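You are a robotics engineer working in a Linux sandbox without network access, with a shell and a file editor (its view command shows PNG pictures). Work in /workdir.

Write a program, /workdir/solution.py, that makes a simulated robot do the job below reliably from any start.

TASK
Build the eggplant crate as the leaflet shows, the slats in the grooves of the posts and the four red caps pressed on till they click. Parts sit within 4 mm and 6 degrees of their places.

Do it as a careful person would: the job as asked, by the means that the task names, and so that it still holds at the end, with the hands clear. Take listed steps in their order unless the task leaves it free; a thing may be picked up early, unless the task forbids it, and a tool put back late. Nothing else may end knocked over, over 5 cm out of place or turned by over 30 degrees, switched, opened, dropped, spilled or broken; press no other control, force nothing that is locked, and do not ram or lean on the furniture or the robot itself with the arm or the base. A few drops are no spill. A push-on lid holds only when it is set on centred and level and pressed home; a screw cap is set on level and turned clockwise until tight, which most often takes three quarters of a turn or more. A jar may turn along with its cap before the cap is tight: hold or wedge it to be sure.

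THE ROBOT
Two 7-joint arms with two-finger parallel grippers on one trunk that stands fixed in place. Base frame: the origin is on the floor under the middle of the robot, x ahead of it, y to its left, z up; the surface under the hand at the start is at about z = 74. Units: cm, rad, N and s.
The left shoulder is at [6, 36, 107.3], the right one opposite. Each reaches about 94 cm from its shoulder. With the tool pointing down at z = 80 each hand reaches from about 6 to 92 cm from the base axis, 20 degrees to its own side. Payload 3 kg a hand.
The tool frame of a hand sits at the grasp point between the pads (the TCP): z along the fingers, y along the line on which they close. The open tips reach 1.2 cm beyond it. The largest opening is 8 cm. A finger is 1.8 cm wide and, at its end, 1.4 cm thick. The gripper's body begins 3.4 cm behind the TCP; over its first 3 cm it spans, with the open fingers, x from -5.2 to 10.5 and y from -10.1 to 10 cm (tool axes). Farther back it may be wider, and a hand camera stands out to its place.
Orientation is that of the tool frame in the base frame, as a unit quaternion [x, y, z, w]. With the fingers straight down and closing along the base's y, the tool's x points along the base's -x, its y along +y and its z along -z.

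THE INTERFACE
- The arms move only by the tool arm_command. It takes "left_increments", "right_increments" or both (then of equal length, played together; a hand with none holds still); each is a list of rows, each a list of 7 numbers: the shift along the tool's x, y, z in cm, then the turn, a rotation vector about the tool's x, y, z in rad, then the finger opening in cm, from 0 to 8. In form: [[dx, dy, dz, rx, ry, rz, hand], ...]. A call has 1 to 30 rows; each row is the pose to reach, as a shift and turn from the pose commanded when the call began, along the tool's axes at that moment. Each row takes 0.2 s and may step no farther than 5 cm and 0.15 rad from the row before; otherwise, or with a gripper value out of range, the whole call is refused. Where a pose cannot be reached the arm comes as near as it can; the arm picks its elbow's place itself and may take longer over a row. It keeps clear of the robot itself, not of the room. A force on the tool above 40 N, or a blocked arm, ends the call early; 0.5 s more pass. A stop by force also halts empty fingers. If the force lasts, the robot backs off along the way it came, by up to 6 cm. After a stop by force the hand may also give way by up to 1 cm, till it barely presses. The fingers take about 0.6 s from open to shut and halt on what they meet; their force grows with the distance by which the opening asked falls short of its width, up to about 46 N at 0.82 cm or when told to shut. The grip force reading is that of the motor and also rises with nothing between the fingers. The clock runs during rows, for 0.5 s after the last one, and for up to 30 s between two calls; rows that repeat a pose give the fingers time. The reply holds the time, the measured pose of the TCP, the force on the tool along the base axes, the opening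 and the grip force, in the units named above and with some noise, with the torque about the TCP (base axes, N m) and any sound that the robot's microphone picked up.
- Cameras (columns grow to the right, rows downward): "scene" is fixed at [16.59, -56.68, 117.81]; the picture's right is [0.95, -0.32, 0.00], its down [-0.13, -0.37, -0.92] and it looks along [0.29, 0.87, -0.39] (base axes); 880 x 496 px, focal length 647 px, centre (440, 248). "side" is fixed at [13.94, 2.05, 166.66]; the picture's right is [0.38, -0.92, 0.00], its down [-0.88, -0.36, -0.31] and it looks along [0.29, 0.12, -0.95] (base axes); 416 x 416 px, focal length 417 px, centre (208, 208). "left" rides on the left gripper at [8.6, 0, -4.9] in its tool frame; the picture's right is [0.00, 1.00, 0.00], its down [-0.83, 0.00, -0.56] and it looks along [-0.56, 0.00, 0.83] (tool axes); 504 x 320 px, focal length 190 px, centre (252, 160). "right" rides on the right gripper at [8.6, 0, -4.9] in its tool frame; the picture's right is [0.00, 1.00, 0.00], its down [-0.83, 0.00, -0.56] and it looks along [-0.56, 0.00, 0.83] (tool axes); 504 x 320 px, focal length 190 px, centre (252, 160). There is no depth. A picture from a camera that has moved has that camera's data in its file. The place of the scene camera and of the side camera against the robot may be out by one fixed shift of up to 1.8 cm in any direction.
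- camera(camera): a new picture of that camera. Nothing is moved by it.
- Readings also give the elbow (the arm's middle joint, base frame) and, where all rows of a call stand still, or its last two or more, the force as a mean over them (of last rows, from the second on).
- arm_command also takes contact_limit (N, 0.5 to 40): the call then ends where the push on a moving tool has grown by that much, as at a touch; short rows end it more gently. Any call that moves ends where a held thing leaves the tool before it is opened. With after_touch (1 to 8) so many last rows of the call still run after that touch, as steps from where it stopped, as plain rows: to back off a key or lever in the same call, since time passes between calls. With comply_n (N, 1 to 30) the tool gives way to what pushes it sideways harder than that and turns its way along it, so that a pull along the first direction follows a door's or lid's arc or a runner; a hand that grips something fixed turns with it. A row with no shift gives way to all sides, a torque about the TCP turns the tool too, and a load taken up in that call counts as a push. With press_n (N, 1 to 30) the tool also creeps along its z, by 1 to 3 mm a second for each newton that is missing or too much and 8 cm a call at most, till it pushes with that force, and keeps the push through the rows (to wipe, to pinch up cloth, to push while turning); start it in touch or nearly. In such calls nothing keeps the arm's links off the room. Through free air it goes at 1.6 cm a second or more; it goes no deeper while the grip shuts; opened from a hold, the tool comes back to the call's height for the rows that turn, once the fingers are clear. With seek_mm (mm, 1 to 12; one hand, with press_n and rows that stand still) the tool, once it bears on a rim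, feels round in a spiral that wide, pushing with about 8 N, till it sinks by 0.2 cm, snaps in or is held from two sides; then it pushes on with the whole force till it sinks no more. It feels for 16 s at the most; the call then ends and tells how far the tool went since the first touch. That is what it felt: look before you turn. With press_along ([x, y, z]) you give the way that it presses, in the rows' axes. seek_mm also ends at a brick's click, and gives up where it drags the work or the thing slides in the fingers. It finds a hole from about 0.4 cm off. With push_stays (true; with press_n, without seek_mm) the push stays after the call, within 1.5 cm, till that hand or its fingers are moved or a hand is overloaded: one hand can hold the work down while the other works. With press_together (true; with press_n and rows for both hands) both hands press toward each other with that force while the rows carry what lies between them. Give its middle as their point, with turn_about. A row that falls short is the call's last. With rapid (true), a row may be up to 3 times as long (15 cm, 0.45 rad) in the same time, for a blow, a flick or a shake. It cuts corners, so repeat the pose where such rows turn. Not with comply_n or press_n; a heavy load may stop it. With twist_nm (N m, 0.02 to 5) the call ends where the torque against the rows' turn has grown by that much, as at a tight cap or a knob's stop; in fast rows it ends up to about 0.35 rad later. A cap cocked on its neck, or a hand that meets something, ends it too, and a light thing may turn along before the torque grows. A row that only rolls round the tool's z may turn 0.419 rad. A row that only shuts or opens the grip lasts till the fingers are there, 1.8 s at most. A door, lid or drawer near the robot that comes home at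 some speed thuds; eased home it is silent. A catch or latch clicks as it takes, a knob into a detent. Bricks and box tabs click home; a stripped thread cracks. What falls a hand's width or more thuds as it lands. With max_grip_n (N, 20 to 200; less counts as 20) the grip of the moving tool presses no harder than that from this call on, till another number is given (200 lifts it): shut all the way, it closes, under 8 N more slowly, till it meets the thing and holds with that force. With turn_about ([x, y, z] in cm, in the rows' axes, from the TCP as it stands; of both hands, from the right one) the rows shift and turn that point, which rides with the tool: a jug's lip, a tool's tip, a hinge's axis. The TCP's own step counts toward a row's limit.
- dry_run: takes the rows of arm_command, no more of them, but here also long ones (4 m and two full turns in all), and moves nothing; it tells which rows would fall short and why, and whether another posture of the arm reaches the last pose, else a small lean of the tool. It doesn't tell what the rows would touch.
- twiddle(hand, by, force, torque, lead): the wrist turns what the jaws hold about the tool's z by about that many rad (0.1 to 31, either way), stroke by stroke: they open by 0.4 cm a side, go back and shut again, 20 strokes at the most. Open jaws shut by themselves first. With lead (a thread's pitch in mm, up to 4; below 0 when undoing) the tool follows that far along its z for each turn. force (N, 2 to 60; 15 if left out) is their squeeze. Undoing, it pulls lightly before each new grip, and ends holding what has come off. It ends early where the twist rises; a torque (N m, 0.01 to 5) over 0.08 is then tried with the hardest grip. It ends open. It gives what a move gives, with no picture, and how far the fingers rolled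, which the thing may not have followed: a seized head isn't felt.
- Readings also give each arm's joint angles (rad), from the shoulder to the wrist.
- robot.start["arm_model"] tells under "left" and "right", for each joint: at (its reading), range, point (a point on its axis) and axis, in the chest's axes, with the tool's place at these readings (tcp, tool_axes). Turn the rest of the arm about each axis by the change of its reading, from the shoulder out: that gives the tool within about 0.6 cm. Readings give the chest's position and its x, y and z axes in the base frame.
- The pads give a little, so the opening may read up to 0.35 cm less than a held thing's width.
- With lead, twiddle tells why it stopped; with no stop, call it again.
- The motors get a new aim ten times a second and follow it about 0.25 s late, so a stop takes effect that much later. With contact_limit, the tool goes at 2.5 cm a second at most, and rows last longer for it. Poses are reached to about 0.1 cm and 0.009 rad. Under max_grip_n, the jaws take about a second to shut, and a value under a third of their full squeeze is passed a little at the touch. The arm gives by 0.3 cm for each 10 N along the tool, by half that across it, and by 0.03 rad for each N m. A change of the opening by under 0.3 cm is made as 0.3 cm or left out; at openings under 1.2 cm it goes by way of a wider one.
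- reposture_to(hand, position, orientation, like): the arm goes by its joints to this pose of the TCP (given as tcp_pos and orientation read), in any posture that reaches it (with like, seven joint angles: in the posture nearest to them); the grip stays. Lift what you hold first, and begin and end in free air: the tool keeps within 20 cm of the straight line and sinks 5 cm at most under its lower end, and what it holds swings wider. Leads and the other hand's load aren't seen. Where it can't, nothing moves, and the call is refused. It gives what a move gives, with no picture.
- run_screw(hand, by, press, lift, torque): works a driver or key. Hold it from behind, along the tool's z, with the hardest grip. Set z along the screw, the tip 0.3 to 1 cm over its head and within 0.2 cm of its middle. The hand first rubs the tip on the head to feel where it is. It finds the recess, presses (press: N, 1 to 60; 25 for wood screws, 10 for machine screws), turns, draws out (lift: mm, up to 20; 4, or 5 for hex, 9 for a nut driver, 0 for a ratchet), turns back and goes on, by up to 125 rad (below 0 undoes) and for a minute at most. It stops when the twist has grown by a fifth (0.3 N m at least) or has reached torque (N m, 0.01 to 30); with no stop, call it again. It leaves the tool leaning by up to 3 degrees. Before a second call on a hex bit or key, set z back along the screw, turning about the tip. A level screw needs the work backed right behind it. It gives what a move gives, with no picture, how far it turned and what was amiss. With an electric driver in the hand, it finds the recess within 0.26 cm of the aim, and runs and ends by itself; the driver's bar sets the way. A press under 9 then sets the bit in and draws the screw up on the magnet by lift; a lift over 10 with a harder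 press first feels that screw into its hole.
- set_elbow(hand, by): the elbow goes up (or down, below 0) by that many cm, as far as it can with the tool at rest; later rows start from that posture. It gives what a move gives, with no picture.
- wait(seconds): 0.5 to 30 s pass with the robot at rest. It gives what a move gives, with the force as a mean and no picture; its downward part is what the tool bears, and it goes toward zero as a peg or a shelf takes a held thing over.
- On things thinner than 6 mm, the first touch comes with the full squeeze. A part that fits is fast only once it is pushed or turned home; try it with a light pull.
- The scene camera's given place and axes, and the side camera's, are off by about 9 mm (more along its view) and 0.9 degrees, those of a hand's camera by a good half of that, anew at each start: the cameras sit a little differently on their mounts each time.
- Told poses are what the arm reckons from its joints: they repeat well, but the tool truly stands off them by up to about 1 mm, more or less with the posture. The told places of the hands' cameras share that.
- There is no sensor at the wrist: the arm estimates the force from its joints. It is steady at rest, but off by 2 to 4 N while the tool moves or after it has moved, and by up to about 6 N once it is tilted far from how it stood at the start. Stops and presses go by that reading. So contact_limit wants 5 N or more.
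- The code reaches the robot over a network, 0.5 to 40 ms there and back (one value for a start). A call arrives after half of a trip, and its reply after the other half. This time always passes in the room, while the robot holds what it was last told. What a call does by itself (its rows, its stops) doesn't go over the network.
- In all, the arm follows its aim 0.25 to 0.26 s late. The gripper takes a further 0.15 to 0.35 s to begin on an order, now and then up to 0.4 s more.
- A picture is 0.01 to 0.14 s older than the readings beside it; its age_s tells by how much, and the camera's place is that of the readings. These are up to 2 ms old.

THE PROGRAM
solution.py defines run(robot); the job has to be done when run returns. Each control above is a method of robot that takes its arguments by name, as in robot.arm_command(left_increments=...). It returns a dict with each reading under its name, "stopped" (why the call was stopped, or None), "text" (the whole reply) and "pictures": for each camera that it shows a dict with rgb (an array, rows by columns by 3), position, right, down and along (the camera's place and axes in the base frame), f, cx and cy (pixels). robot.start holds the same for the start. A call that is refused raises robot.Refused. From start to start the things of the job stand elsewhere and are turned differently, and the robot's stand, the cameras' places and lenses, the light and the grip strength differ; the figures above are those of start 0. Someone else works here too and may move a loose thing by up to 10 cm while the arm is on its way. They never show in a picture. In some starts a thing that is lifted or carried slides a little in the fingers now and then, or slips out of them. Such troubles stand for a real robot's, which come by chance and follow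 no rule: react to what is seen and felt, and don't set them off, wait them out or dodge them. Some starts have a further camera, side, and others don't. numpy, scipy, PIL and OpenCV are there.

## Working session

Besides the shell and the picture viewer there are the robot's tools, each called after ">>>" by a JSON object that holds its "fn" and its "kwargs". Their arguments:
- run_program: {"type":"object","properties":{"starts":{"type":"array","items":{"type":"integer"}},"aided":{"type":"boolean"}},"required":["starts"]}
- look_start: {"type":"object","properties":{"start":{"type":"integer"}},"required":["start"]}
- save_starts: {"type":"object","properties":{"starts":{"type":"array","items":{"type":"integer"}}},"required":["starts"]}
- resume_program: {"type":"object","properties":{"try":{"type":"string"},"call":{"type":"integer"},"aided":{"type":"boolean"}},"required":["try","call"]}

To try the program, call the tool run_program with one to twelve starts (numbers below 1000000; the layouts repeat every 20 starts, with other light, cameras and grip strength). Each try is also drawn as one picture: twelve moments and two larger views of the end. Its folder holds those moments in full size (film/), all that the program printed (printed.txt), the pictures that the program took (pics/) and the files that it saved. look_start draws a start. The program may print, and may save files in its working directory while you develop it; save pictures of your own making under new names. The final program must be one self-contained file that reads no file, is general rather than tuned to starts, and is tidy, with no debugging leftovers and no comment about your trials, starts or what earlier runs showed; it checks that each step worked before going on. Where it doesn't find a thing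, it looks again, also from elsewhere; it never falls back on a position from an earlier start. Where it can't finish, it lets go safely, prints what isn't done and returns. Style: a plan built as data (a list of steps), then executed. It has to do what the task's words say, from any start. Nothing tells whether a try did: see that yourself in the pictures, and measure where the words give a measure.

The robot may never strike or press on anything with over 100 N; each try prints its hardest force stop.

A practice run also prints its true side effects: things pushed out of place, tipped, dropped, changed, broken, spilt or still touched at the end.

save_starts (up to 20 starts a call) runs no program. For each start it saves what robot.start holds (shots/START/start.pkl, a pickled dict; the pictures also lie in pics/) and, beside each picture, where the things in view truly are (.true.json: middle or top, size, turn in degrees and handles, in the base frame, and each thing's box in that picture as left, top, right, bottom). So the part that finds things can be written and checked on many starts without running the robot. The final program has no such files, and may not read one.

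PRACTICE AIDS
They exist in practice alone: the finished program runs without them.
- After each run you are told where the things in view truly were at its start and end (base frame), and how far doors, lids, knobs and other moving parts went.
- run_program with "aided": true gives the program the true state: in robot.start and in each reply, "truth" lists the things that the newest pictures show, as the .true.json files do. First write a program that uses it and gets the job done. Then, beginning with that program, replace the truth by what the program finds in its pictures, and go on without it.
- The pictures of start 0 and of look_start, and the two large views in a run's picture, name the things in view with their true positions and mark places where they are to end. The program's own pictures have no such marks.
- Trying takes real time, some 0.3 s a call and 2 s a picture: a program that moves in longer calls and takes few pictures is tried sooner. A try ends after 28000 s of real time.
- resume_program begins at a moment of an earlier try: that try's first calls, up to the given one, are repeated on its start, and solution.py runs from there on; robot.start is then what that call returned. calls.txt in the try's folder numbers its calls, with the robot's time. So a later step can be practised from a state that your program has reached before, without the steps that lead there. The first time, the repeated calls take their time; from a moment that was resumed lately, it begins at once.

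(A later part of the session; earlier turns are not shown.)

```bash
cd /workdir; cat parts/b_kit.py parts/d_search.py
```

```text
# ------------------------------------------------------------------ the kit and the hand

TABLE = 74.0
TABLE_AREA = (20, -26), (95, 70)
WORK_WIDTH = 73.0                       # from the wall to just past the tape line
DECK = 1.8                              # top of the crate's floor
CORNER = (9.5, 6.2)                     # the sockets, from the floor's middle
POST_HEIGHT, TENON, SLAT_HEIGHT, DIVIDER_HEIGHT, CAP_HEIGHT, CAP_DEPTH = 9.7, 1.5, 4.4, 8.2, 1.55, 0.8
LONG, SHORT = 17.8, 11.2
RACK_BED, RACK_PITCH = 0.8, 3.4


def floor_shape(socket=0.73):
    x, y = CORNER
    pieces = [box(-8.1, 8.1, -2.2, 2.2, 0, DECK)]
    for a in SIGNS:
        pieces += [box(a * 8.1, a * 10.9, socket - y, y - socket, 0, DECK), box(-8.1, 8.1, a * 3.0, a * 7.4, 0, DECK),
                   box(a * 0.5, a * 1.23, -4.95, 4.95, DECK, 3.2)]
        for b in SIGNS:
            beside = b * (y - socket), b * (y + socket), 0, DECK
            pieces += [box(a * 8.1, a * 10.9, b * (y + socket), b * 7.6, 0, DECK),
                       box(a * 8.1, a * (x - socket), *beside), box(a * (x + socket), a * 10.9, *beside)]
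    return Shape(pieces)


def post_shape(groove=0.4, tenon=0.665, bevel=0.12):
    """Origin in the middle of the shoulder; the grooves face +x and +y."""
    def lip(x0, x1, y0, y1):
        return loft((0, x0, x1, y0, y1), (POST_HEIGHT - 0.28, x0, x1, y0, y1),
                    (POST_HEIGHT, x0 + bevel, x1 - bevel, y0 + bevel, y1 - bevel))
    tip = tenon - bevel
    return Shape([box(-1.2, 0.5, -1.2, 0.5, 0, POST_HEIGHT),
                  lip(0.38, 1.2, -1.2, -groove), lip(-1.2, -groove, 0.38, 1.2), lip(groove, 1.2, groove, 1.2),
                  loft((0, -tenon, tenon, -tenon, tenon), (0.3 - TENON, -tenon, tenon, -tenon, tenon), (-TENON, -tip, tip, -tip, tip))])


def board(x0, x1, height, bevel=0.08):
    whole, slim = (x0, x1, -0.35, 0.35), (x0 + bevel, x1 - bevel, bevel - 0.35, 0.35 - bevel)
    return loft((0, *slim), (0.3, *whole), (height - 0.3, *whole), (height, *slim))


def slat_shape(length):
    """Origin in the middle of the foot, x along the slat."""
    end = length / 2
    return Shape([box(1.6 - end, end - 1.6, -0.35, 0.35, 0.5, SLAT_HEIGHT - 0.5),
                  board(-end, 1.6 - end, SLAT_HEIGHT), board(end - 1.6, end, SLAT_HEIGHT)])


def cap_shape(outer=1.53, inner=1.25):
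    """Origin in the middle of the socket's rim."""
    walls = [box(a * inner, a * outer, -outer, outer, 0, CAP_DEPTH) for a in SIGNS]
    walls += [box(-inner, inner, a * inner, a * outer, 0, CAP_DEPTH) for a in SIGNS]
    return Shape([box(-outer, outer, -outer, outer, CAP_DEPTH, CAP_HEIGHT), *walls], 0.15)


def rack_slots(count):
    return [RACK_PITCH * ((count - 1) / 2 - k) for k in range(count)]


def rack_shape(length, count):
    end, side = length / 2, RACK_PITCH * count / 2 - 0.1
    cuts = [side] + [y + d for y in rack_slots(count) for d in (0.5, -0.5)] + [-side]
    return Shape([box(-end - 0.35, end + 0.35, -side, side, 0, 0.62)] +
                 [box(a * (end - 1.3), a * (end - 0.3), y0, y1, 0.62, 2.07) for a in SIGNS for y0, y1 in zip(cuts[::2], cuts[1::2])])


SHAPES = {
    'floor': floor_shape(),
    'post': post_shape(),
    'long slat': slat_shape(LONG),
    'short slat': slat_shape(SHORT),
    'divider': Shape([board(-5.67, 5.67, DIVIDER_HEIGHT, 0.06)]),
    'cap': cap_shape(),
    'post rack': Shape([box(-2.3, 2.3, -10.8, 10.8, 0, 1.95), box(-8.05, -2.3, -10.8, 10.8, 0, 0.4)]),
    'long rack': rack_shape(LONG, 4),
    'short rack': rack_shape(SHORT, 5),
    'leaflet': Shape([apply(shift(z=0.55) @ turn('y', 30), box(0, 0.15, -20.9, 20.9, 0, 30.3))], 0.5),
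}

# The parts: how many there are, and what they look like.
KIT = {'long slat': (4, 'wood'), 'post': (4, 'wood'), 'short slat': (4, 'wood'), 'divider': (1, 'green'), 'cap': (4, 'red')}
QUARTERS = (0, 90, 180, 270)


def turns_of(kind, yaws, flips=(0,)):
    """Turns of a part about its middle."""
    middle = shift(*SHAPES[kind].middle)
    return [middle @ turn('z', yaw) @ turn('x', flip) @ inv(middle) for flip in flips for yaw in yaws]


# The turns that leave a part the same, and those that leave it nearly the same to look at.
ALIKE = {'post': [np.eye(4)], 'cap': turns_of('cap', QUARTERS),
         **{kind: turns_of(kind, (0, 180), (0, 180)) for kind in ('long slat', 'short slat', 'divider')}}
MISTAKABLE = {'post': [shift(z=z) @ T for z in (0, -1.5, 1.5) for T in turns_of('post', QUARTERS, (0, 180))],
              'cap': turns_of('cap', (0, 90), QUARTERS),
              **{kind: [shift(x, 0, z) for x in (0, -1.5, 1.5) for z in (0, -0.5, 0.5)] for kind in ('long slat', 'short slat', 'divider')}}

# What each rack holds when it is full, and where.
RACKS = {
    'long rack': [('long slat', shift(0, y, RACK_BED)) for y in rack_slots(4)],
    'short rack': [(kind, shift(0, y, RACK_BED)) for kind, y in zip(['short slat'] * 4 + ['divider'], rack_slots(5))],
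    'post rack': [('post', shift(0, y, 1.95)) for y in (8.1, 2.7, -2.7, -8.1)],
}

# The hand camera on its mount, in the tool frame.
MOUNT = frame(np.array([(0, 1, 0), (-0.8268, 0, -0.5625), (-0.5625, 0, 0.8268)]).T, (8.6, 0, -4.9))

HAND_BODY = [
    loft((-3.4, -1.7, 1.7, -9.4, 9.4), (-4.5, -2.0, 2.0, -10.3, 10.1), (-9.0, -3.2, 3.2, -10.3, 10.2), (-12.5, -3.2, 3.2, -9.5, 10.2)),
    box(-5.25, -2.0, -1.7, 1.7, -8.2, -4.5),                                            # box on its back
    np.array([(x, y, z) for x, z in ((9.25, -4.8), (11.1, -7.2), (9.2, -8.6), (7.4, -6.1)) for y in (-1.25, 1.25)]),    # camera
    np.array([(x, y, z) for x, z in ((2.5, -9.0), (8.0, -6.7), (8.4, -7.7), (2.9, -10.0)) for y in (-0.5, 0.5)]),       # its stalk
    box(-6.0, 5.0, -9.3, 5.0, -16.0, -10.7), box(-6.0, 6.0, -6.0, 6.0, -27.0, -16.0),   # wrist
]


def finger_pieces(opening):
    half = opening / 2
    return [piece * (1, side, 1) for side in SIGNS for piece in (
        box(-0.9, 0.9, half, half + 1.4, -0.7, 1.2),
        loft((-0.6, -0.95, 0.95, half + 0.5, half + 1.45), (-2.3, -1.05, 1.05, half + 0.3, half + 2.55),
             (-3.5, -1.05, 1.05, half + 0.3, half + 2.55)))]


@lru_cache(maxsize=None)
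def finger_shape(opening):
    return Shape(finger_pieces(opening), 1.0)


def pad_shape():
    """The dark pads of the open fingers as the hand's camera sees them, without their rounded inner edges."""
    shape = Shape([loft((-0.55, -0.9, 0.9, 4 * side, 4.87 * side), (0.96, -0.9, 0.9, 4 * side, 4.96 * side)) for side in SIGNS], 0.15)
    shape.step = shape.step * (abs(shape.points[:, 1]) > 4.25)
    return shape


@lru_cache(maxsize=None)
def hand_shape(opening):
    return Shape(HAND_BODY + finger_pieces(opening), 3.0)


# ------------------------------------------------------------------ finding loose parts

class Edgels:
    """The edges in a view that border on a material and that the scenery doesn't account for."""

    def __init__(self, view, scenery, material):
        self.view = view
        dx, dy = (cv2.Sobel(100 * np.log(view.soft + 20), cv2.CV_32F, k, 1 - k).astype(np.int16) for k in (1, 0))
        hands = sum(view.mask(hand) for hand in view.hands)
        wanted = cv2.dilate(colours(view)[material], np.ones((5, 5))) > 0.6 + cv2.dilate(hands, np.ones((9, 9)))
        y, x = np.nonzero(wanted & (cv2.Canny(dx, dy, 28, 45, L2gradient=True) > 0))
        slopes = np.stack([dx[y, x], dy[y, x]], axis=2).astype(float)
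        pixels, normals = np.c_[x, y].astype(float), unit(slopes[np.arange(len(x)), np.linalg.norm(slopes, axis=2).argmax(1)])
        loose = view.shows(pixels)
        for thing in scenery:
            edges = Edges(view, thing, scenery)
            if len(edges.index):
                near = cKDTree(edges.pixels).query(pixels, 4)[1].clip(0, len(edges.index) - 1)
                way, across = pixels[:, None] - edges.pixels[near], edges.normals[near]
                same = (abs((way * across).sum(2)) < 1.5) & (abs((normals[:, None] * across).sum(2)) > 0.85)
                loose &= ~(same & (np.linalg.norm(way, axis=2) < 2 + edges.length[near])).any(1)
        self.pixels, normals = pixels[loose], normals[loose]
        self.planes = unit(np.c_[normals, -(normals * (self.pixels - view.centre)).sum(1) / view.focal]) @ view.pose[:3, :3].T
        numbers = np.full(wanted.shape, -1)
        numbers[y[loose], x[loose]] = np.arange(loose.sum())
        gap, nearest = distance_transform_edt(numbers < 0, return_indices=True)
        self.closeness, self.nearest = np.exp(-0.5 * gap ** 2), numbers[tuple(nearest)]

    def meet(self, points):
        """How near each point is seen to an edge, from 0 to 1, and the normal of the plane through that edge and the eye."""
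        x, y = np.moveaxis(self.view.project(points).clip(0, self.view.limit).round().astype(int), -1, 0)
        return self.closeness[y, x], self.planes[self.nearest[y, x]]


def edge_cloud(views, scenery, material):
    """Points on unknown edges that several views agree on, and the way that the edge runs at each."""
    seen = [edgels for edgels in (Edgels(view, scenery, material) for view in views) if len(edgels.pixels)]
    heights, cloud = TABLE + np.arange(0, 15, 0.1)[:, None], [np.zeros((0, 6))]
    for edgels in seen:
        points = edgels.view.on_level(edgels.pixels[::1 + len(edgels.pixels) // 1500, None], heights)
        votes = sum(other.meet(points)[0] for other in seen)
        likely = votes > 3.2
        scatter = sum(w[:, None, None] * n[:, None] * n[..., None] for w, n in (other.meet(points[likely]) for other in seen))
        spread, axes = np.linalg.eigh(scatter)
        votes[likely] -= 12 * spread[:, 0] + 2 * (spread[:, 1] < 0.15)
        tangents = np.zeros_like(points)
        tangents[likely] = axes[..., 0]
        best = np.arange(len(points)), votes.argmax(1)
        cloud.append(np.c_[points[best], tangents[best]][votes[best] > 3.2])
    cloud = np.vstack(cloud)
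    leaflet = [thing for thing in scenery if thing.kind == 'leaflet']
    cloud = cloud[(depth_in(scenery, cloud[:, :3]) < -0.22) & ((depth_in(leaflet, cloud[:, :3]) < -0.7) | (cloud[:, 2] < TABLE + 0.8))]
    cloud = cloud[(cloud[:, :2] > TABLE_AREA[0]).all(1) & (cloud[:, :2] < TABLE_AREA[1]).all(1)]
    return cloud[np.unique(np.round(cloud[:, :3] / 0.25), axis=0, return_index=True)[1]]


def depth_in(things, points):
    """How deep each point lies in the things or in the table; below 0 outside them."""
    return np.max([TABLE - points[:, 2], *(thing.shape.depth(apply(inv(thing.pose), points)) for thing in things)], axis=0)


def overlap(shape, pose, things):
    """How deep a shape at this pose reaches into the things; a post's tenon may be in a hole."""
    return depth_in(things, apply(pose, shape.points[shape.points[:, 2] >= 0])).max()


@lru_cache(maxsize=None)
def edge_field(kind):
    """Over a grid round the shape: its corner, and the nearest edge's tangent, scaled by how near that is."""
    shape = SHAPES[kind]
    corner = shape.corners.min(0) - 0.6
    grid = np.moveaxis(np.mgrid[tuple(slice(a, b, 0.1) for a, b in zip(corner, shape.corners.max(0) + 0.7))], 0, -1)
    nearest = cKDTree(shape.points).query(grid)[1]
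    tangents = shape.tangents[nearest]
    way = grid - shape.points[nearest]
    gap = np.linalg.norm(way - tangents * (way * tangents).sum(-1, keepdims=True).clip(-0.15, 0.15), axis=-1, keepdims=True)
    return corner, tangents * np.exp(-0.5 * (gap / 0.18) ** 2)


def poses_along(cloud, kind, scenery, count=10):
    """The poses of a part that lay its edges through the most points of the cloud."""
    shape, (corner, field) = SHAPES[kind], edge_field(kind)
    lengths = np.bincount(shape.edge, shape.step)[shape.edge]
    anchors = np.flatnonzero(lengths > 0.6 * lengths.max())[::2]
    rolls = Rotation.from_euler('z', np.arange(0, 360, 15)[:, None], degrees=True).as_matrix()
    turns = (axes_along(shape.tangents[anchors])[:, None] @ rolls).reshape(-1, 3, 3)
    origins = shape.points[anchors].repeat(len(rolls), 0)
    unused, found = np.ones(len(cloud), bool), []
    for _ in range(min(len(cloud), 12)):
        way = cloud[None, :, :3] - cloud[:, None, :3]
        in_line = (np.linalg.norm(np.cross(way, cloud[:, None, 3:]), axis=2) < 0.2 + 0.04 * np.linalg.norm(way, axis=2)) & unused
        in_line &= (abs(cloud[:, 3:] @ cloud[:, 3:].T) > 0.97) & (np.linalg.norm(way, axis=2) < shape.radius)
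        run = in_line[in_line.sum(1).argmax()]
        if run.sum() < 4:
            break
        unused &= ~run
        middle = cloud[run, :3].mean(0)
        near = cloud[np.linalg.norm(cloud[:, :3] - middle, axis=1) < 2 * shape.radius]
        near = near[::1 + len(near) // 250]
        axes = axes_along(np.linalg.svd(cloud[run, :3] - middle)[2][:1])[0]
        for sense in (axes, axes * (1, -1, -1)):
            back = turns @ sense.T
            cells = np.round(((near[:, :3] - middle) @ back.transpose(0, 2, 1) + origins[:, None] - corner) / 0.1).astype(int)
            tangents = field[tuple(np.moveaxis(cells.clip(0, np.subtract(field.shape[:3], 1)), -1, 0))]
            merit = (((near[:, 3:] @ back.transpose(0, 2, 1)) * tangents).sum(2) ** 2).sum(1)
            found += [(merit[k], shift(*middle) @ inv(frame(back[k], origins[k]))) for k in np.argsort(-merit)[:15]]
    poses = []
    for _, pose in sorted(found, key=lambda result: -result[0]):
        corners = apply(pose, shape.corners)
        new = all(cKDTree(apply(other, shape.corners)).query(corners)[0].max() > 0.6 for other in poses)
        if new and len(poses) < count and overlap(shape, pose, scenery) < 0.5:
            poses.append(pose)
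    return poses


def axes_along(directions):
    """For each direction, axes whose z runs that way."""
    x = unit(np.cross(directions, np.eye(3)[abs(directions).argmin(1)]))
    return np.stack([x, np.cross(directions, x), directions], axis=2)
```

```bash
cd /workdir; cat parts/c_vision.py; cat dev.py hooks.py
```

```text
# ------------------------------------------------------------------ seeing

PADS = Thing('pads', shift(z=1000), pad_shape())


class Lens:
    """How a camera truly sits against its told place."""

    def __init__(self):
        self.error = np.eye(4)


class View:
    """A picture from a hand's camera."""

    def __init__(self, picture, lens, opening, other_hand=None):
        self.lens, self.slack = lens, np.eye(4)
        self.rgb = np.asarray(picture['rgb'], np.float32)
        self.soft = cv2.GaussianBlur(self.rgb, (0, 0), 0.7)
        self.focal, self.centre = picture['f'], np.array([picture['cx'], picture['cy']]) - 0.5
        self.limit = np.array(self.rgb.shape[1::-1]) - (4, 12)
        axes = Rotation.from_matrix(np.array([picture['right'], picture['down'], picture['along']], float).T).as_matrix()
        self.told = frame(axes, picture['position'])
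        self.tool = self.told @ inv(MOUNT)
        self.fingers = Thing('fingers', self.tool, finger_shape(round(opening, 1)))
        self.hands = [self.fingers, other_hand] if other_hand else [self.fingers]

    @property
    def pose(self):
        return self.told @ self.lens.error @ self.slack

    def of_pads(self):
        """The same picture as a view of PADS alone."""
        view = copy.copy(self)
        view.told, view.slack, view.hands = PADS.pose @ MOUNT, np.eye(4), []
        return view

    def project(self, points):
        q = apply(inv(self.pose), points)
        return self.centre + self.focal * q[..., :2] / np.maximum(q[..., 2:], 1e-3)

    def shows(self, pixels):
        return (pixels > 3).all(-1) & (pixels < self.limit).all(-1)

    def on_level(self, pixels, z):
        """Where the rays through these pixels meet the level plane at z."""
        flat = (np.asarray(pixels, float) - self.centre) / self.focal
        rays = np.concatenate([flat, np.ones_like(flat[..., :1])], -1) @ self.pose[:3, :3].T
        return self.pose[:3, 3] + rays * (z - self.pose[2, 3]) / np.minimum(rays[..., 2:], -1e-3)

    def mask(self, thing):
        """1 where the thing is in the picture."""
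        mask = np.zeros(self.rgb.shape[:2], np.float32)
        for piece in thing.shape.pieces:
            corners = self.project(apply(thing.pose, piece)).clip(-4000, 4000).round().astype(np.int32)
            cv2.fillConvexPoly(mask, cv2.convexHull(corners), 1)
        return mask

    def covered(self, points, scenery):
        """Which of the points lie behind the hands or behind things of the scenery."""
        hidden = np.zeros(len(points), bool)
        for thing in [*self.hands, *scenery]:
            back = inv(thing.pose)
            grown = 0.12 if thing in self.hands else -0.002
            hidden |= thing.shape.hides(apply(back, self.pose[:3, 3]), apply(back, points), grown)
        return hidden


def sample(image, pixels):
    grid = pixels.reshape(-1, pixels.shape[-2], 2).astype(np.float32)
    found = cv2.remap(image, grid, None, cv2.INTER_CUBIC, borderMode=cv2.BORDER_REPLICATE)
    return found.reshape(pixels.shape[:-1] + image.shape[2:])


class Edges:
    """The edges of a thing that a view should show, and the nearest edges that it does show."""

    def __init__(self, view, thing, scenery):
        self.view, self.thing, shape = view, thing, thing.shape
        to_camera = inv(view.pose) @ thing.pose
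        to_eye = inv(to_camera)[:3, 3] - shape.points
        facing_a, facing_b = (to_eye * shape.face_a).sum(1), (to_eye * shape.face_b).sum(1)
        world, q = apply(thing.pose, shape.points), apply(to_camera, shape.points)
        pixels = view.project(world)
        index = np.flatnonzero((np.maximum(facing_a, facing_b) > 0) & (q[:, 2] > 1.5) & view.shows(pixels) & (world[:, 2] > TABLE - 1))
        index = index[~view.covered(world[index], {*scenery, thing})]
        q, tangent = q[index], shape.tangents[index] @ to_camera[:3, :3].T
        along = view.focal * (tangent[:, :2] - q[:, :2] / q[:, 2:] * tangent[:, 2:]) / q[:, 2:]
        self.index, self.pixels, self.scale = index, pixels[index], np.linalg.norm(along, axis=1)
        self.normals = unit(along)[:, ::-1] * (-1, 1)
        self.outline = (facing_a * facing_b)[index] < 0
        self.length = shape.step[index] * self.scale
        self.offset = self.weight = self.strength = np.zeros(len(index))

    def slopes(self, reach):
        """Steps of half a pixel across the edges, and how steeply the colour changes at the inner ones."""
        across = np.arange(-reach - 1.5, reach + 1.51, 0.5)
        line = self.pixels[:, None] + across[:, None] * self.normals[:, None]
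        along = (self.normals[:, ::-1] * (1, -1))[:, None]
        profile = sum(sample(self.view.soft, line + k * along) for k in (-1, 0, 1)) / 3
        return across, np.linalg.norm(profile[:, 2:] - profile[:, :-2], axis=2)

    def search(self, reach):
        """Looks across each edge, up to reach pixels far, for the likeliest step in colour."""
        if len(self.index) == 0:
            return self
        across, slope = self.slopes(reach)
        peak = (slope[:, 1:-1] >= slope[:, :-2]) & (slope[:, 1:-1] > slope[:, 2:])
        merit = np.where(peak, np.minimum(slope[:, 1:-1], 25) * np.exp(-0.5 * (across[2:-2] / (0.6 * reach)) ** 2), 0)
        rows, best = np.arange(len(merit)), merit.argmax(1) + 1
        before, top, after = slope[rows, best - 1], slope[rows, best], slope[rows, best + 1]
        self.offset = across[best + 1] + 0.5 * np.clip(0.5 * (before - after) / np.minimum(before - 2 * top + after, -1e-6), -0.5, 0.5)
        self.strength = np.where(merit.max(1) > 0, top, 0)
        self.weight = np.minimum(self.length / 3, 1) * np.clip((self.strength - 3) / 10, 0, 1) * self.distinct()
        return self

    def distinct(self):
        """Less than 1 where an edge runs too near another one, or its own end, to be placed well."""
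        shape, factor = self.thing.shape, np.ones(len(self.index))
        i, j = cKDTree(self.pixels).query_pairs(4.0, output_type='ndarray').T
        edge, gap = shape.edge[self.index], abs(((self.pixels[i] - self.pixels[j]) * self.normals[i]).sum(1))
        crowded = (edge[i] != edge[j]) & (abs((self.normals[i] * self.normals[j]).sum(1)) > 0.9) & (gap > 0.3) & (gap < 2.5)
        factor[np.r_[i[crowded], j[crowded]]] = 0.15
        return np.where(shape.from_end[self.index] * self.scale < 1.5, 0.3, 1) * factor


def sweep(all_edges, far):
    """Shifts the edges together in the picture, by up to far pixels, to where they meet the most steps in colour."""
    all_edges = [edges for edges in all_edges if len(edges.index)]
    shifts = np.mgrid[-far:far + 1, -far:far + 1].reshape(2, -1).T
    merit = np.zeros(len(shifts))
    for edges in all_edges:
        slope = gaussian_filter1d(np.minimum(edges.slopes(int(1.5 * far))[1], 15), 2, axis=1)
        columns = np.round(2 * edges.normals @ shifts.T).astype(int) + slope.shape[1] // 2
        merit += edges.length @ np.take_along_axis(slope, columns, 1)
    best = shifts[(merit * (1 - 0.05 * (shifts ** 2).sum(1) / far ** 2)).argmax()]
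    for edges in all_edges:
        edges.pixels = edges.pixels + best


def support(views, things, scenery, creases=False):
    """The share of the things' outline that the views bear out, and its length in pixels."""
    met = whole = 0.0
    for view, thing in itertools.product(views, things):
        edges = Edges(view, thing, scenery).search(2)
        sharp = (thing.shape.face_a * thing.shape.face_b).sum(1)[edges.index] < 0.8
        length = edges.length * (edges.outline | (sharp & creases))
        met += (length * np.clip((edges.strength - 2) / 4, 0, 1) * np.clip(1.6 - abs(edges.offset), 0, 1)).sum()
        whole += length.sum()
    return met / max(whole, 1e-6), whole


class Group:
    """Things that are fitted as one rigid body. play: its likely shift (cm) and turn (rad) about the pivot."""

    def __init__(self, things, play, pivot=None):
        self.things, self.play = list(things), play
        self.pivot = self.origin = self.things[0].pose if pivot is None else pivot

    def move_to(self, pivot):
        change, self.pivot = pivot @ inv(self.pivot), pivot
        for thing in self.things:
            thing.pose = change @ thing.pose


STANDING = (2, 2, 0.02, 0.001, 0.001, 0.3)
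LENS_PLAY = (0.5, 0.5, 0.5, 0.015, 0.015, 0.015)
ARM_PLAY = (0.04, 0.04, 0.04, 0.0007, 0.0007, 0.0007)
RIGID = (1e-6,) * 6


def fit(views, groups, scenery, reaches=(4, 3, 2, 2), lens=None, far=0):
    """Moves the groups, and the lens if one is given, till their edges lie on those in the views, at first up to far pixels off."""
    count = len(groups)
    slack_play = ARM_PLAY if len(views) > 1 else RIGID
    stiffness = np.concatenate([g.play for g in groups] + [LENS_PLAY if lens else RIGID] + [slack_play] * len(views)) ** -2.0
    scenery, mount = {*scenery, *(thing for group in groups for thing in group.things)}, views[0].lens.error
    for round_, reach in enumerate(reaches):
        seen = []
        for (k, view), (i, group) in itertools.product(enumerate(views), enumerate(groups)):
            all_edges = [Edges(view, thing, scenery) for thing in group.things]
            if far and round_ < 2:
                sweep(all_edges, far)
            seen += [(k, i, edges.search(reach)) for edges in all_edges]
        for again in range(4):
            now = [inv(g.origin) @ g.pivot for g in groups] + [inv(mount) @ views[0].lens.error] + [v.slack for v in views]
            normal, pull = np.diag(stiffness), -stiffness * np.concatenate([untwist(T) for T in now])
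            for k, i, edges in seen:
                if len(edges.index) < 3:
                    continue
                view, n = edges.view, edges.normals
                p = apply(inv(groups[i].pivot) @ edges.thing.pose, edges.thing.shape.points[edges.index])
                to_camera = inv(view.pose) @ groups[i].pivot
                q = apply(to_camera, p)
                miss = ((edges.pixels - view.centre - view.focal * q[:, :2] / q[:, 2:]) * n).sum(1) + edges.offset
                by_point = view.focal / q[:, 2:] * np.c_[n, -(n * q[:, :2]).sum(1) / q[:, 2]]
                by_shift, by_camera = by_point @ to_camera[:3, :3], -np.c_[by_point, np.cross(q, by_point)]
                slopes = np.c_[by_shift, np.cross(p, by_shift), by_camera, by_camera]
                weight = edges.weight / (1 + ((miss if again else edges.offset) / (0.2 * reach)) ** 2) ** 2
                columns = (6 * np.array([[i], [count], [count + 1 + k]]) + np.arange(6)).ravel()
                normal[np.ix_(columns, columns)] += slopes.T @ (slopes * weight[:, None])
                pull[columns] += slopes.T @ (weight * miss)
            steps = np.linalg.solve(normal, pull).reshape(-1, 6)
            for group, step in zip(groups, steps):
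                group.move_to(group.pivot @ twist(step))
            if lens:
                lens.error = lens.error @ twist(steps[count])
            for view, step in zip(views, steps[count + 1:]):
                view.slack = view.slack @ twist(step)


def calibrate(views, groups, scenery):
    """Finds how the views' camera sits on its mount, from the groups and from the hand's own pads. Gives how well these then agree."""
    lens, pad_views, tried = views[0].lens, [view.of_pads() for view in views[:4]], []
    for depth in (0, -1, 1, -2, 2):
        lens.error = shift(z=depth)
        for group in groups:
            group.move_to(group.origin)
        fit(views, groups, scenery, (6, 5, 4, 3), lens, 20)
        fit(views + pad_views, groups + [Group([PADS], RIGID)], scenery, (5, 4, 3, 3, 2, 2), lens)
        merit = support(views, groups[0].things, scenery, creases=True)[0] + 0.3 * support(pad_views, [PADS], [])[0]
        tried.append((merit, lens.error, [group.pivot for group in groups]))
    merit, lens.error, pivots = max(tried, key=lambda result: result[0])
    for group, pivot in zip(groups, pivots):
        group.move_to(pivot)
    fit(views + [view.of_pads() for view in views], groups + [Group([PADS], RIGID)], scenery, (3, 2, 2, 2), lens)
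    return merit / 1.3


def ramp(value, low, high):
    return np.clip((value - low) / (high - low), 0, 1)


def colours(view):
    """Per pixel, from 0 to 1, how much it looks like each of the materials."""
    light = np.log(view.soft + 10)
    bright, warm, green = light.mean(2), light[..., 0] - light[..., 2], light[..., 1] - light[..., ::2].mean(2)
    table = ramp(warm, -0.05, -0.15) * ramp(green, 0.35, 0.25)
    bright = bright - np.median(bright[table > 0.5] if (table > 0.5).any() else bright)
    red = ramp(warm, 0.45, 0.6) * ramp(green, -0.08, -0.18)
    wood = ramp(warm, 0.05, 0.25) * ramp(green, 0.45, 0.3) * (1 - red)
    return {'table': table, 'red': red, 'wood': wood, 'pale': wood * ramp(bright, -0.8, 0.3), 'dark': wood * ramp(bright, 0.2, -0.2),
            'green': ramp(green, 0.3, 0.45) * ramp(warm, -0.35, -0.2), 'paper': ramp(bright, 0.1, 0.3) * ramp(abs(warm), 0.3, 0.2)}


def ring(x0, x1, y0, y1, width=1.2):
    return [(x0 - width, x0, y0, y1), (x1, x1 + width, y0, y1), (x0, x1, y0 - width, y0), (x0, x1, y1, y1 + width)]


def strips(length, places, width=0.7):
    return [(-length / 2, length / 2, y - width / 2, y + width / 2) for y in places]


def slat_rack_look(length, slots):
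    top, between = RACK_BED + SLAT_HEIGHT - 0.4, [y + d for y in slots for d in (-1.0, 1.0)]
    beyond = [(a * (length / 2 + 0.4), a * (length / 2 + 1.6), y - 0.35, y + 0.35) for a in SIGNS for y in slots]
    return [('pale', top, 1.5, strips(length, slots)), ('pale', top, -1.0, strips(length, between)), ('pale', top, -0.5, beyond)]


# How the things look from above: (material, height, weight, rectangles x0, x1, y0, y1).
LOOKS = {
    'floor': [('pale', DECK, 1.6, [(-10.9, 10.9, -7.6, 7.6)]), ('pale', DECK, -0.8, ring(-10.9, 10.9, -7.6, 7.6)),
              ('pale', DECK, -0.8, strips(16, (-2.6, 2.6), 0.5) +
               [(a * 9.0, a * 10.0, b * 5.7, b * 6.7) for a in SIGNS for b in SIGNS])],
    'long rack': slat_rack_look(LONG, rack_slots(4)),
    'short rack': slat_rack_look(SHORT, rack_slots(5)[:4]) + [('green', 7.5, 0.5, strips(SHORT, rack_slots(5)[4:]))],
    'post rack': [('dark', 0.5, 1, [(-8, 2.25, -10.7, 10.7)]), ('wood', 0.5, -1, ring(-8, 2.25, -10.7, 10.7)),
                  ('wood', 11.0, 0.5, strips(2.4, (8.1, 2.7, -2.7, -8.1), 2.4))],
    'leaflet': [('paper', 0.6, 1, [(0, 1.0, -20.9, 20.9)]), ('table', 0.6, 0.7, [(-1.2, -0.2, -20.9, 20.9)]),
                ('paper', 0.6, -0.3, [(0, 1.0, 21.2, 23), (0, 1.0, -23, -21.2)])],
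}


class Overhead:
    """Views redrawn as seen from straight above, for searching the whole table."""
    CELL = 0.25

    def __init__(self, views, area=(15, 100, -30, 75)):
        self.views, self.colours, self.maps = views, [colours(view) for view in views], {}
        self.grid = np.dstack(np.meshgrid(np.arange(*area[:2], self.CELL), np.arange(*area[2:], self.CELL)))

    def map(self, material, height):
        if (material, height) not in self.maps:
< truncated lines 286-296 >
...rid[-1, 0, 1]]))
        fall = np.maximum(np.roll(table, 2, axis=0) - np.roll(table, -2, axis=0), 0)[:, abs(self.grid[0, :, 0] - 60) < 22]
        for slope in np.arange(-0.2, 0.2, 0.005):
            shear = np.float32([[1, 0, 0], [-slope, 1, slope * fall.shape[1] / 2]])
            merit = cv2.warpAffine(fall, shear, fall.shape[::-1]).mean(1) * (y > beyond) * (y < y[-4])
            if merit.max() > best[0]:
                near = merit * (abs(y - y[merit.argmax()]) < 0.8)
                best = merit.max(), np.array([-slope, 1, near @ y / near.sum() - slope * 60]) / np.hypot(slope, 1)
        return best[1]

    def near_edge(self):
        """The x at which the table begins."""
        share = self.map('table', 0)[abs(self.grid[:, 0, 1] - 20) < 30].mean(0)
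        return self.grid[0, (np.roll(share, -3) - share)[:-3].argmax() + 3, 0]

    def search(self, look, allowed=True, count=3):
        """The likeliest places of a standing thing with this look, as (merit, pose)."""
        half = int(max(np.hypot(r[i], r[j]) for *_, rectangles in look for r in rectangles for i in (0, 1) for j in (2, 3)) / self.CELL) + 2
        kernels = {}
        for material, height, weight, rectangles in look:
            layer = np.zeros((2 * half + 1, 2 * half + 1), np.float32)
            for rectangle in rectangles:
                x0, x1, y0, y1 = np.round(np.array(rectangle) / self.CELL).astype(int) + half
                layer[min(y0, y1):max(y0, y1) + 1, min(x0, x1):max(x0, x1) + 1] = 1
            kernels[material, height] = kernels.get((material, height), 0) + weight * layer / layer.sum()
        best, best_yaw = np.full(self.grid.shape[:2], -1.0), np.zeros(self.grid.shape[:2])
        for yaw in range(0, 360, 3):
            turning = cv2.getRotationMatrix2D((half, half), -yaw, 1)
            merit = sum(cv2.filter2D(self.map(*key), -1, cv2.warpAffine(kernel, turning, kernel.shape), borderType=cv2.BORDER_CONSTANT)
                        for key, kernel in kernels.items())
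            best_yaw, best = np.where(merit > best, yaw, best_yaw), np.maximum(merit, best)
        best, found = np.where(allowed, best, -1), []
        for _ in range(count):
            cell = np.unravel_index(best.argmax(), best.shape)
            found.append((best[cell], upright(*self.grid[cell], TABLE, best_yaw[cell])))
            best[np.linalg.norm(self.grid - self.grid[cell], axis=2) < 2.5] = -1
        return found
from core import *
import pickle,glob,time
def overlay(view, things, zoom=3, crop=None, scenery=None):
    im = cv2.resize(view.rgb, None, fx=zoom, fy=zoom, interpolation=cv2.INTER_CUBIC).clip(0, 255).astype(np.uint8)
    for t in things:
        e=Edges(view,t,scenery or things)
        for p, oo in zip(e.pixels, e.outline):
            u = ((p + 0.5) * zoom - 0.5) * 16
            cv2.circle(im, (int(u[0]), int(u[1])), 10, (255, 0, 255) if oo else (0, 255, 255), -1, cv2.LINE_AA, 4)
    if crop is not None:
        x0,y0,x1,y1=[int(c*zoom) for c in crop]; im=im[max(y0,0):y1,max(x0,0):x1]
    return im
def save(im,name='v/a.png'): cv2.imwrite(name, np.clip(im,0,255).astype(np.uint8)[..., ::-1])
def tile(ims,cols):
    h=max(i.shape[0] for i in ims);w=max(i.shape[1] for i in ims)
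    ims=[np.pad(i,((0,h-i.shape[0]),(0,w-i.shape[1]),(0,0))) for i in ims]
    ims+=[ims[0]*0]*(-len(ims)%cols)
    return np.vstack([np.hstack(ims[k:k+cols]) for k in range(0,len(ims),cols)])
def edge_report(views,things,scenery,minn=15,key=None):
    acc={}
    for v in views:
      for t in things:
        m=Edges(v,t,scenery).search(3)
        if len(m.index)<3: continue
        M=inv(v.pose)@t.pose;p=t.shape.points[m.index];q=apply(M,p);n=m.normals
        b=(v.focal/q[:,2:]*np.c_[n,-(n*q[:,:2]).sum(1)/q[:,2]])@M[:3,:3]
        for e in np.unique(t.shape.edge[m.index]):
            s=t.shape.edge[m.index]==e
            A=acc.setdefault((t.kind,e),[t.shape,[],[],[]]);A[1].append(b[s]);A[2].append(m.offset[s]);A[3].append(m.weight[s])
    for (kind,e),(sh,b,r,w) in acc.items():
        b,r,w=np.vstack(b),np.concatenate(r),np.concatenate(w)
        if w.sum()<minn: continue
        x=np.zeros(3)
        for c in (2,1,0.6,0.6,0.6):
            ww=w/(1+((r-b@x)/c)**2)**2
            H=b.T@(b*ww[:,None]);x=np.linalg.solve(H+np.eye(3)*30,b.T@(ww*r))
        sd=np.sqrt(np.diag(np.linalg.inv(H+np.eye(3)*30)))
        P=sh.points[sh.edge==e];mid=P.mean(0);ax=np.argmax(abs(sh.tangents[sh.edge==e][0]))
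        if key and not key(mid,ax,x): continue
        print(kind,' '.join('%s=%.2f%+.2f%s'%('xyz'[a],mid[a],x[a],'?' if sd[a]>0.03 else '') if a!=ax else '(%.1f)'%mid[a] for a in range(3)),'n',int(w.sum()))

import json
from PIL import Image
import os
class Run:
    def __init__(s,d):
        s.d=d=(glob.glob('runs/'+d)+glob.glob('runs/'+d+'*'))[0];s.start,s.tape=pickle.load(open(d+'/tape.pkl','rb'))
        s.snaps=pickle.load(open(d+'/snaps.pkl','rb')) if os.path.exists(d+'/snaps.pkl') else {}
        files=sorted((f for f in glob.glob(d+'/pics/*.png') if not os.path.basename(f).startswith('000_')),key=lambda f:int(os.path.basename(f).split('_')[0]))
        s.calls=[k+1 for k,t in enumerate(s.tape) if t[0]=='camera'];s.files=dict(zip(s.calls,files[-len(s.calls):]))
    def view(s,k,lens=None):
        n=s.snaps.get(k,{});side=s.tape[k-1][1]['camera']
        p=dict(s.tape[k-1][2]['pictures'][side]);p['rgb']=np.array(Image.open(s.files[k]).convert('RGB'))
        if lens is None: lens=Lens();lens.error=n.get('lens',np.eye(4))
        v=View(p,lens,n.get('width',8),Thing('hand',n['other'][0],hand_shape(round(n['other'][1],1))) if 'other' in n else None);v.truth=s.tape[k-1][2].get('truth');v.things=[Thing(*t) for t in n.get('things',[])]
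        v.load=v.things[n['load']] if n.get('load') is not None else None;v.hold=n.get('hold');v.k=k
        return v
def P(T):
    return '(%.2f %.2f %.2f|%.1f %.1f %.1f)'%(*T[:3,3],*Rotation.from_matrix(T[:3,:3]).as_euler('ZYX',degrees=True))
def D(T):
    d=untwist(T);return '[%.2f %.2f %.2f|%.1f %.1f %.1f]'%(*d[:3],*np.degrees(d[3:]))
class _Rob:
    def __init__(s,start): s.start=start
def state(run,step):
    import core
    f=glob.glob('runs/%s/state_%02d_*'%(run,step))[0]
    class U(pickle.Unpickler):
        def persistent_load(s,p): return getattr(core,p[1]) if p[0]=='c' else SHAPES[p[1]] if p[0]=='s' else None
    return U(open(f,'rb')).load()
def stock(run,call):
    import core
    f='runs/%s/stock_call%d.pkl'%(run,call)
    class U(pickle.Unpickler):
        def persistent_load(s,p): return getattr(core,p[1]) if p[0]=='c' else SHAPES[p[1]] if p[0]=='s' else None
    return U(open(f,'rb')).load()
def show(j,r):
    if not r.part: return 'NONE'
    return ' '.join(map(str,('%.1f'%r.cost,r.seat.name,r.seat.cost,'w%.1f'%r.grip.width,'firm' if r.grip.firm else 'rough',np.round(coordinates(r.part.pose@r.grip.approach)).astype(int).tolist(),np.round(coordinates(j.seat_pose(r.seat)@r.twirl@r.grip.tool)).astype(int).tolist())))
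# ---- development hooks
import pickle, time, traceback, io, zlib
LOG=open('log.txt','w')
def say(*a):
    print(*a,file=LOG,flush=True)
def P(T): 
    a=Rotation.from_matrix(T[:3,:3]).as_euler('ZYX',degrees=True)
    return '(%.2f %.2f %.2f|%.1f %.1f %.1f)'%(*T[:3,3],*a)
def D(T):
    d=untwist(T);return '[%.2f %.2f %.2f|%.1f %.1f %.1f]'%(*d[:3],*np.degrees(d[3:]))
class Recorder:
    def __init__(s,robot): s.robot=robot;s.start=robot.start;s.tape=[];s.Refused=getattr(robot,'Refused',Exception)
    def __getattr__(s,name):
        def call(**kw):
            drop=name=='arm_command' and ARMED[0] is not None and 'left_increments' in kw
            if drop:
                rows=kw['left_increments'];k=min(ARMED[0],len(rows)-3);ARMED[0]=None;rows=[list(x) for x in rows[:k+3]]
                for x in rows[k:]: x[6]=JOB[0].left.width+0.45
                kw=dict(kw,left_increments=rows)
            r=getattr(s.robot,name)(**kw)
            if drop: r=dict(r,text=r['text']+'\nINJECTED: the held thing left the tool',left_grip_width=r['left_grip_width'])
            s.tape.append((name,kw,r));return r
        return call
REC=[None];ARMED=[None];DROPS=dict(p={},most=0,salt=0);RNG=[None]
_follow=Arm.follow
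def follow(self,poses,opening):
    if self.load and self.side=='left' and DROPS['most']>0 and len(poses)>10 and not JOB[0].__dict__.get('tidying') and RNG[0].random()<DROPS['p'].get(self.load.kind,0):
        DROPS['most']-=1;ARMED[0]=1+int(RNG[0].exponential(3.5)) if RNG[0].random()<0.85 else int(RNG[0].random()*len(poses));say('NOTE drop',self.load.kind,'row',ARMED[0],'of',len(poses))
    return _follow(self,poses,opening)
Arm.follow=follow
_move=Arm.move
def move(self,poses,opening=None,**kw):
    ok=_move(self,poses,opening,**kw);r=self.reply;s=self.side
    extra=[l for l in r['text'].split('\n') if not l.startswith(('left_','right_','chest','clock','left joints','right joints','hardest','stops so','truth'))]
    say('  #%d %s'%(len(REC[0].tape),s[0]),P(frame(self.pose[:3,:3]@DOWN,self.pose[:3,3])),'err',np.round(self.pose[:3,3]-poses[-1][:3,3],2).tolist(),'w',self.width,'F',r.get(s+'_mean force',r[s+'_ft_force']),'ey %.0f'%r[s+'_elbow'][1],kw or '',' | '.join(extra)[:400])
    return ok
Arm.move=move
_fit=fit
def fit(views,groups,scenery,reaches=(4,3,2,2),lens=None,far=0):
    _fit(views,groups,scenery,reaches,lens,far)
    if QUIET[0]: return
    for g in groups:
        say('     fit #%d'%len(REC[0].tape),g.things[0].kind,len(g.things),'v%d'%len(views),P(g.things[0].pose),'d',D(inv(g.origin)@g.pivot),'sup %.2f %.0f'%support(views,g.things,scenery),'lens '+D(lens.error) if lens else '')
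QUIET=[False]
_best=Job.best_of
def best_of(self,views,thing,poses,*a,**k):
    QUIET[0]=True;r=_best(self,views,thing,poses,*a,**k);QUIET[0]=False
    say('     best',thing[0].kind,P(thing[0].pose),'d',D(inv(poses[0])@thing[0].pose),'%.2f'%r);return r
Job.best_of=best_of
_choose=Job.choose
def choose(self,parts,seats,any_grip=False):
    t=time.time();r=_choose(self,parts,seats,any_grip);self.tidying=any_grip
    if r[1] is None: say('   NOTE choose: none' if any_grip else '   choose: none',[(p.kind,P(p.pose)) for p in parts if any_grip]);return r
    g=r[2];say('   NOTE'*any_grip+'   choose %.1f'%r[0],r.seat.name,'w%.1f'%g.width,'rough'*int(not g.firm),'shallow'*int(g.shallow),r[1].kind,P(r[1].pose),'at',np.round(coordinates(r[1].pose@g.approach),0).astype(int).tolist(),'put',np.round(coordinates(self.seat_pose(r.seat)@r.twirl@g.tool),0).astype(int).tolist(),'open',g.opening,'%.1fs'%(time.time()-t));return r
Job.choose=choose
def wrap_step(name):
    f=getattr(Job,name)
    def g(self,*a,**k):
        if name=='survey' and self.surveyed or name=='fit_part' and a[0].name in self.seated: return
        say('==',name,*[getattr(x,'name',getattr(x,'kind','')) for x in a],'#%d'%len(REC[0].tape),'t %.0f'%(time.time()-T0));JOB[0]=self
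        n=[i for i,s in enumerate(PLAN0) if s[0]==name and s==(name,*a)]
        if n and n[0] not in STEP: STEP.append(n[0]);dump_state(self,('/tmp/' if type(REC[0].robot).__name__=='Fake' else '')+'state_%02d_call%d.pkl'%(n[0],len(REC[0].tape)+CALL0))
        try:
            r=f(self,*a,**k)
            if name=='take_stock':
                dump_state(self,'stock_call%d.pkl'%(len(REC[0].tape)+CALL0));say('   NOTE stock: missing',self.missing(),'astray',[(p.kind,p.middle.round(1).tolist(),round(lean_of(p.pose))) for p in self.parts if self.astray(p)])
            return r
        except Trouble as e: say('!! Trouble in',name,e);raise
    setattr(Job,name,g)
STEP=[];CALL0=0;RESUME=None
class PK(pickle.Pickler):
    def persistent_id(s,o):
        if isinstance(o,type) and o.__name__ in ('Thing','Arm','Lens','Chain','Job','Seat','Group','Vice'): return ('c',o.__name__)
        if isinstance(o,Shape): return ('s',[k for k in SHAPES if SHAPES[k] is o][0])
        if isinstance(o,Recorder): return ('r',0)
        if isinstance(o,View): return ('n',0)
class UP_(pickle.Unpickler):
    def persistent_load(s,p): return globals()[p[1]] if p[0]=='c' else SHAPES[p[1]] if p[0]=='s' else REC[0] if p[0]=='r' else None
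def dump_state(job,name):
    with open(name,'wb') as f: PK(f).dump(job)
def load_state(name):
    with open(name,'rb') as f: return UP_(f).load()
NAMES={'floor':'crate floor','post':'corner post','cap':'corner cap'}
_look=Arm.look
def look(self):
    v=_look(self);r=REC[0].tape[-1][2];j=JOB[0];tr=r.get('truth') if isinstance(r,dict) else None
    if j:
        T=j.things();SNAPS[len(REC[0].tape)]=dict(side=self.side,lens=self.lens.error.copy(),width=self.width,hold=j.left.hold.copy(),load=T.index(j.left.load) if j.left.load else None,other=(self.other.pose,self.other.width),things=[(t.kind,t.pose.copy()) for t in T],wall=j.wall)
    if tr and j and any(t.kind=='cap' for t in j.parts):
        out=[]
        for t in (tr['things'] if isinstance(tr,dict) else tr):
            c=[x for x in j.things() if NAMES.get(x.kind,x.kind)==t['name']]
            if not c: continue
            x=min(c,key=lambda x:np.linalg.norm(x.middle-t['centre']));d=np.array(t['centre'])-x.middle
            if x is j.left.load and self is j.left: out.append('LOAD d%s tilt %s/%.1f'%(np.round(d@v.tool[:3,:3],2).tolist(),t['tilt'],lean_of(x.pose)))
            elif np.linalg.norm(d)>0.45 and x not in (j.left.load,j.right.load) and all(np.linalg.norm(np.subtract(t['centre'],o))>0.5 for o in TOLD): TOLD.append(t['centre']);out.append('OFF %s %s d%s tilt %s'%(t['name'],t['centre'],d.round(1).tolist(),t['tilt']))
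        if out: say('     truth #%d'%len(REC[0].tape),'; '.join(out))
    return v
Arm.look=look
SNAPS={};TOLD=[];PLAN0=list(PLAN);NEW={};JOB=[None];T0=time.time()
for n in {s[0] for s in PLAN}|{'take_stock','drag','unbuild','shift_rack','pull_away','shift_divider','slide','recover','hand_over'}: wrap_step(n)
_run=run
def run(robot):
    REC[0]=rec=Recorder(robot);RNG[0]=np.random.default_rng((int(np.sum(robot.start['pictures']['left']['rgb'][::7,::7])) if (robot.start.get('pictures') or {}).get('left') else 0)+DROPS['salt'])
    if RESUME:
        import base64
        job=UP_(io.BytesIO(zlib.decompress(base64.b64decode(RESUME[1])))).load()
        job.homes=job.homes or {job.fixtures[k]:job.fixtures[k].pose for k in('long rack','short rack')}
        def init(self,robot):
            self.__dict__.update({**dict(edge=44,asides=itertools.cycle((0,-1,1)),surveyed=True,level=TABLE),**job.__dict__})
        Job.__init__=init
    try: _run(rec)
    except Exception as e:
        say(traceback.format_exc());print('FAILED',repr(e)[:200])
    finally:
        if type(robot).__name__!='Fake':
            def lean(r): return {**r,'pictures':{c:{k:v for k,v in p.items() if k!='rgb'} for c,p in r['pictures'].items()}} if isinstance(r,dict) and r.get('pictures') else r
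            with open('tape.pkl','wb') as f: pickle.dump((lean(robot.start),[(n,k,lean(r)) for n,k,r in rec.tape]),f)
            with open('snaps.pkl','wb') as f: pickle.dump(SNAPS,f)
        print('time %.0f'%(time.time()-T0))
```

```bash
cd /workdir; cat sm.py lg.py; ls runs/022_start65 | head -30; python lg.py 022 65 100 420 170 'Mishap|DROP|take_stock|set_in|take |choose|inspect|orient' 2>&1 | head -80
```

```text
"""sm.py RUN [starts,..|all] [n lines] [width]: notable log lines"""
import sys,glob,re
run=sys.argv[1];st=sys.argv[2] if len(sys.argv)>2 else 'all';n=int(sys.argv[3]) if len(sys.argv)>3 else 10;w=int(sys.argv[4]) if len(sys.argv)>4 else 170
ds=sorted(glob.glob('runs/%s_*'%run),key=lambda d:int(re.findall(r'\d+',d)[-1]))
def short(l):
    l=re.sub(r' err \[[^]]*\]','',l.strip()).replace(', ',',')
    l=re.sub(r'; the commanded pose.*','',l);l=re.sub(r"\{'contact_limit': (\d+)\} stopped in row \d+ \(\w+ hand\): the force on the tool changed.*",r'CL\1',l)
    return l.replace('stopped in row','row').replace("'",'').replace('Trouble in ','')[:w]
for d in ds:
    if st!='all' and re.findall(r'start(\d+)',d)[0] not in st.split(','): continue
    L=open(d+'/log.txt').read().split('Traceback')[0].splitlines();s=p=None;out=[]
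    for l in L:
        if l.startswith('=='): s=l
        elif re.search(r'!!|OFF|stopped|thud|out of reach|NOTE',l) and not re.search(r"contact_limit': 7\} stopped",l):
            if s!=p: out.append(short(s));p=s
            out.append('  '+short(l))
    print('##',d,'last:',short(s));print('\n'.join(out[:n]))
"""lg.py RUN START from to [width] [pattern]: log lines between two call numbers"""
import sys,glob,re
d=glob.glob('runs/%s_start%s'%tuple(sys.argv[1:3]))+glob.glob('runs/%s_start%s_*'%tuple(sys.argv[1:3]));a,b=map(int,sys.argv[3:5]);w=int(sys.argv[5]) if len(sys.argv)>5 else 170
k=0;c=0
for l in open(d[0]+'/log.txt').read().split('Traceback')[0].splitlines():
    m=re.search(r'#(\d+)',l);k=int(m.group(1)) if m else k
    if a<=k<=b and c<70 and (len(sys.argv)<7 or re.search(sys.argv[6],l)):
        l=re.sub(r' err \[[^]]*\]','',l.strip()).replace(', ',',');l=re.sub(r'; the commanded pose.*','',l)
        l=re.sub(r"\{'contact_limit': (\d+)\} stopped in row \d+ \(\w+ hand\): the force on the tool changed.*",r'STOP\1',l);l=re.sub(r"\{'contact_limit': (\d+)\}",r'',l)
        print(l.replace("'",'')[:w]);c+=1
calls.txt
film
film.png
log.txt
pics
printed.txt
snaps.pkl
solution.py
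state_00_call0.pkl
state_01_call45.pkl
state_02_call350.pkl
state_03_call371.pkl
state_04_call393.pkl
state_05_call415.pkl
state_06_call489.pkl
state_07_call511.pkl
state_20_call1743.pkl
stock_call117.pkl
stock_call1473.pkl
stock_call1542.pkl
stock_call1700.pkl
stock_call316.pkl
stock_call470.pkl
stock_call611.pkl
stock_call714.pkl
stock_call816.pkl
stock_call897.pkl
stock_call970.pkl
tape.pkl
NOTE   choose 20.3 table w2.4   post (36.15 23.45 76.26|-105.5 2.1 98.2) at [28,26,76,165,7,19] put [34,0,76,180,0,28] open 3.7 1.3s
== take_stock #142 t 401
NOTE   choose 4.5 (post,-1,-1) w2.4   post (42.58 -0.44 75.17|-104.3 -89.5 104.2) at [36,0,76,180,0,-40] put [60,11,83,-88,-50,-2] open 3.7 1.0s
choose 0.7 (post,-1,1) w2.4   post (40.27 17.65 75.95|-89.6 0.1 -0.1) at [40,18,84,-90,10,0] put [47,10,84,2,0,10] open 4.0 0.2s
choose 0.2 (post,1,-1) w2.4   post (40.32 12.19 75.92|-179.6 0.1 -0.1) at [40,12,84,-90,10,0] put [59,30,84,-88,10,0] open 4.0 0.1s
choose 0.2 (post,1,1) w2.4   post (40.22 28.43 75.95|-89.7 0.1 0.1) at [40,28,84,0,0,10] put [47,29,84,2,0,10] open 4.0 0.0s
choose 2.4 (long slat,-1,0) w0.7   long slat (52.51 39.99 74.80|-172.3 0.0 -1.1) at [51,40,78,8,-1,15] put [59,22,79,-88,15,1] open 1.9 1.8s
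```

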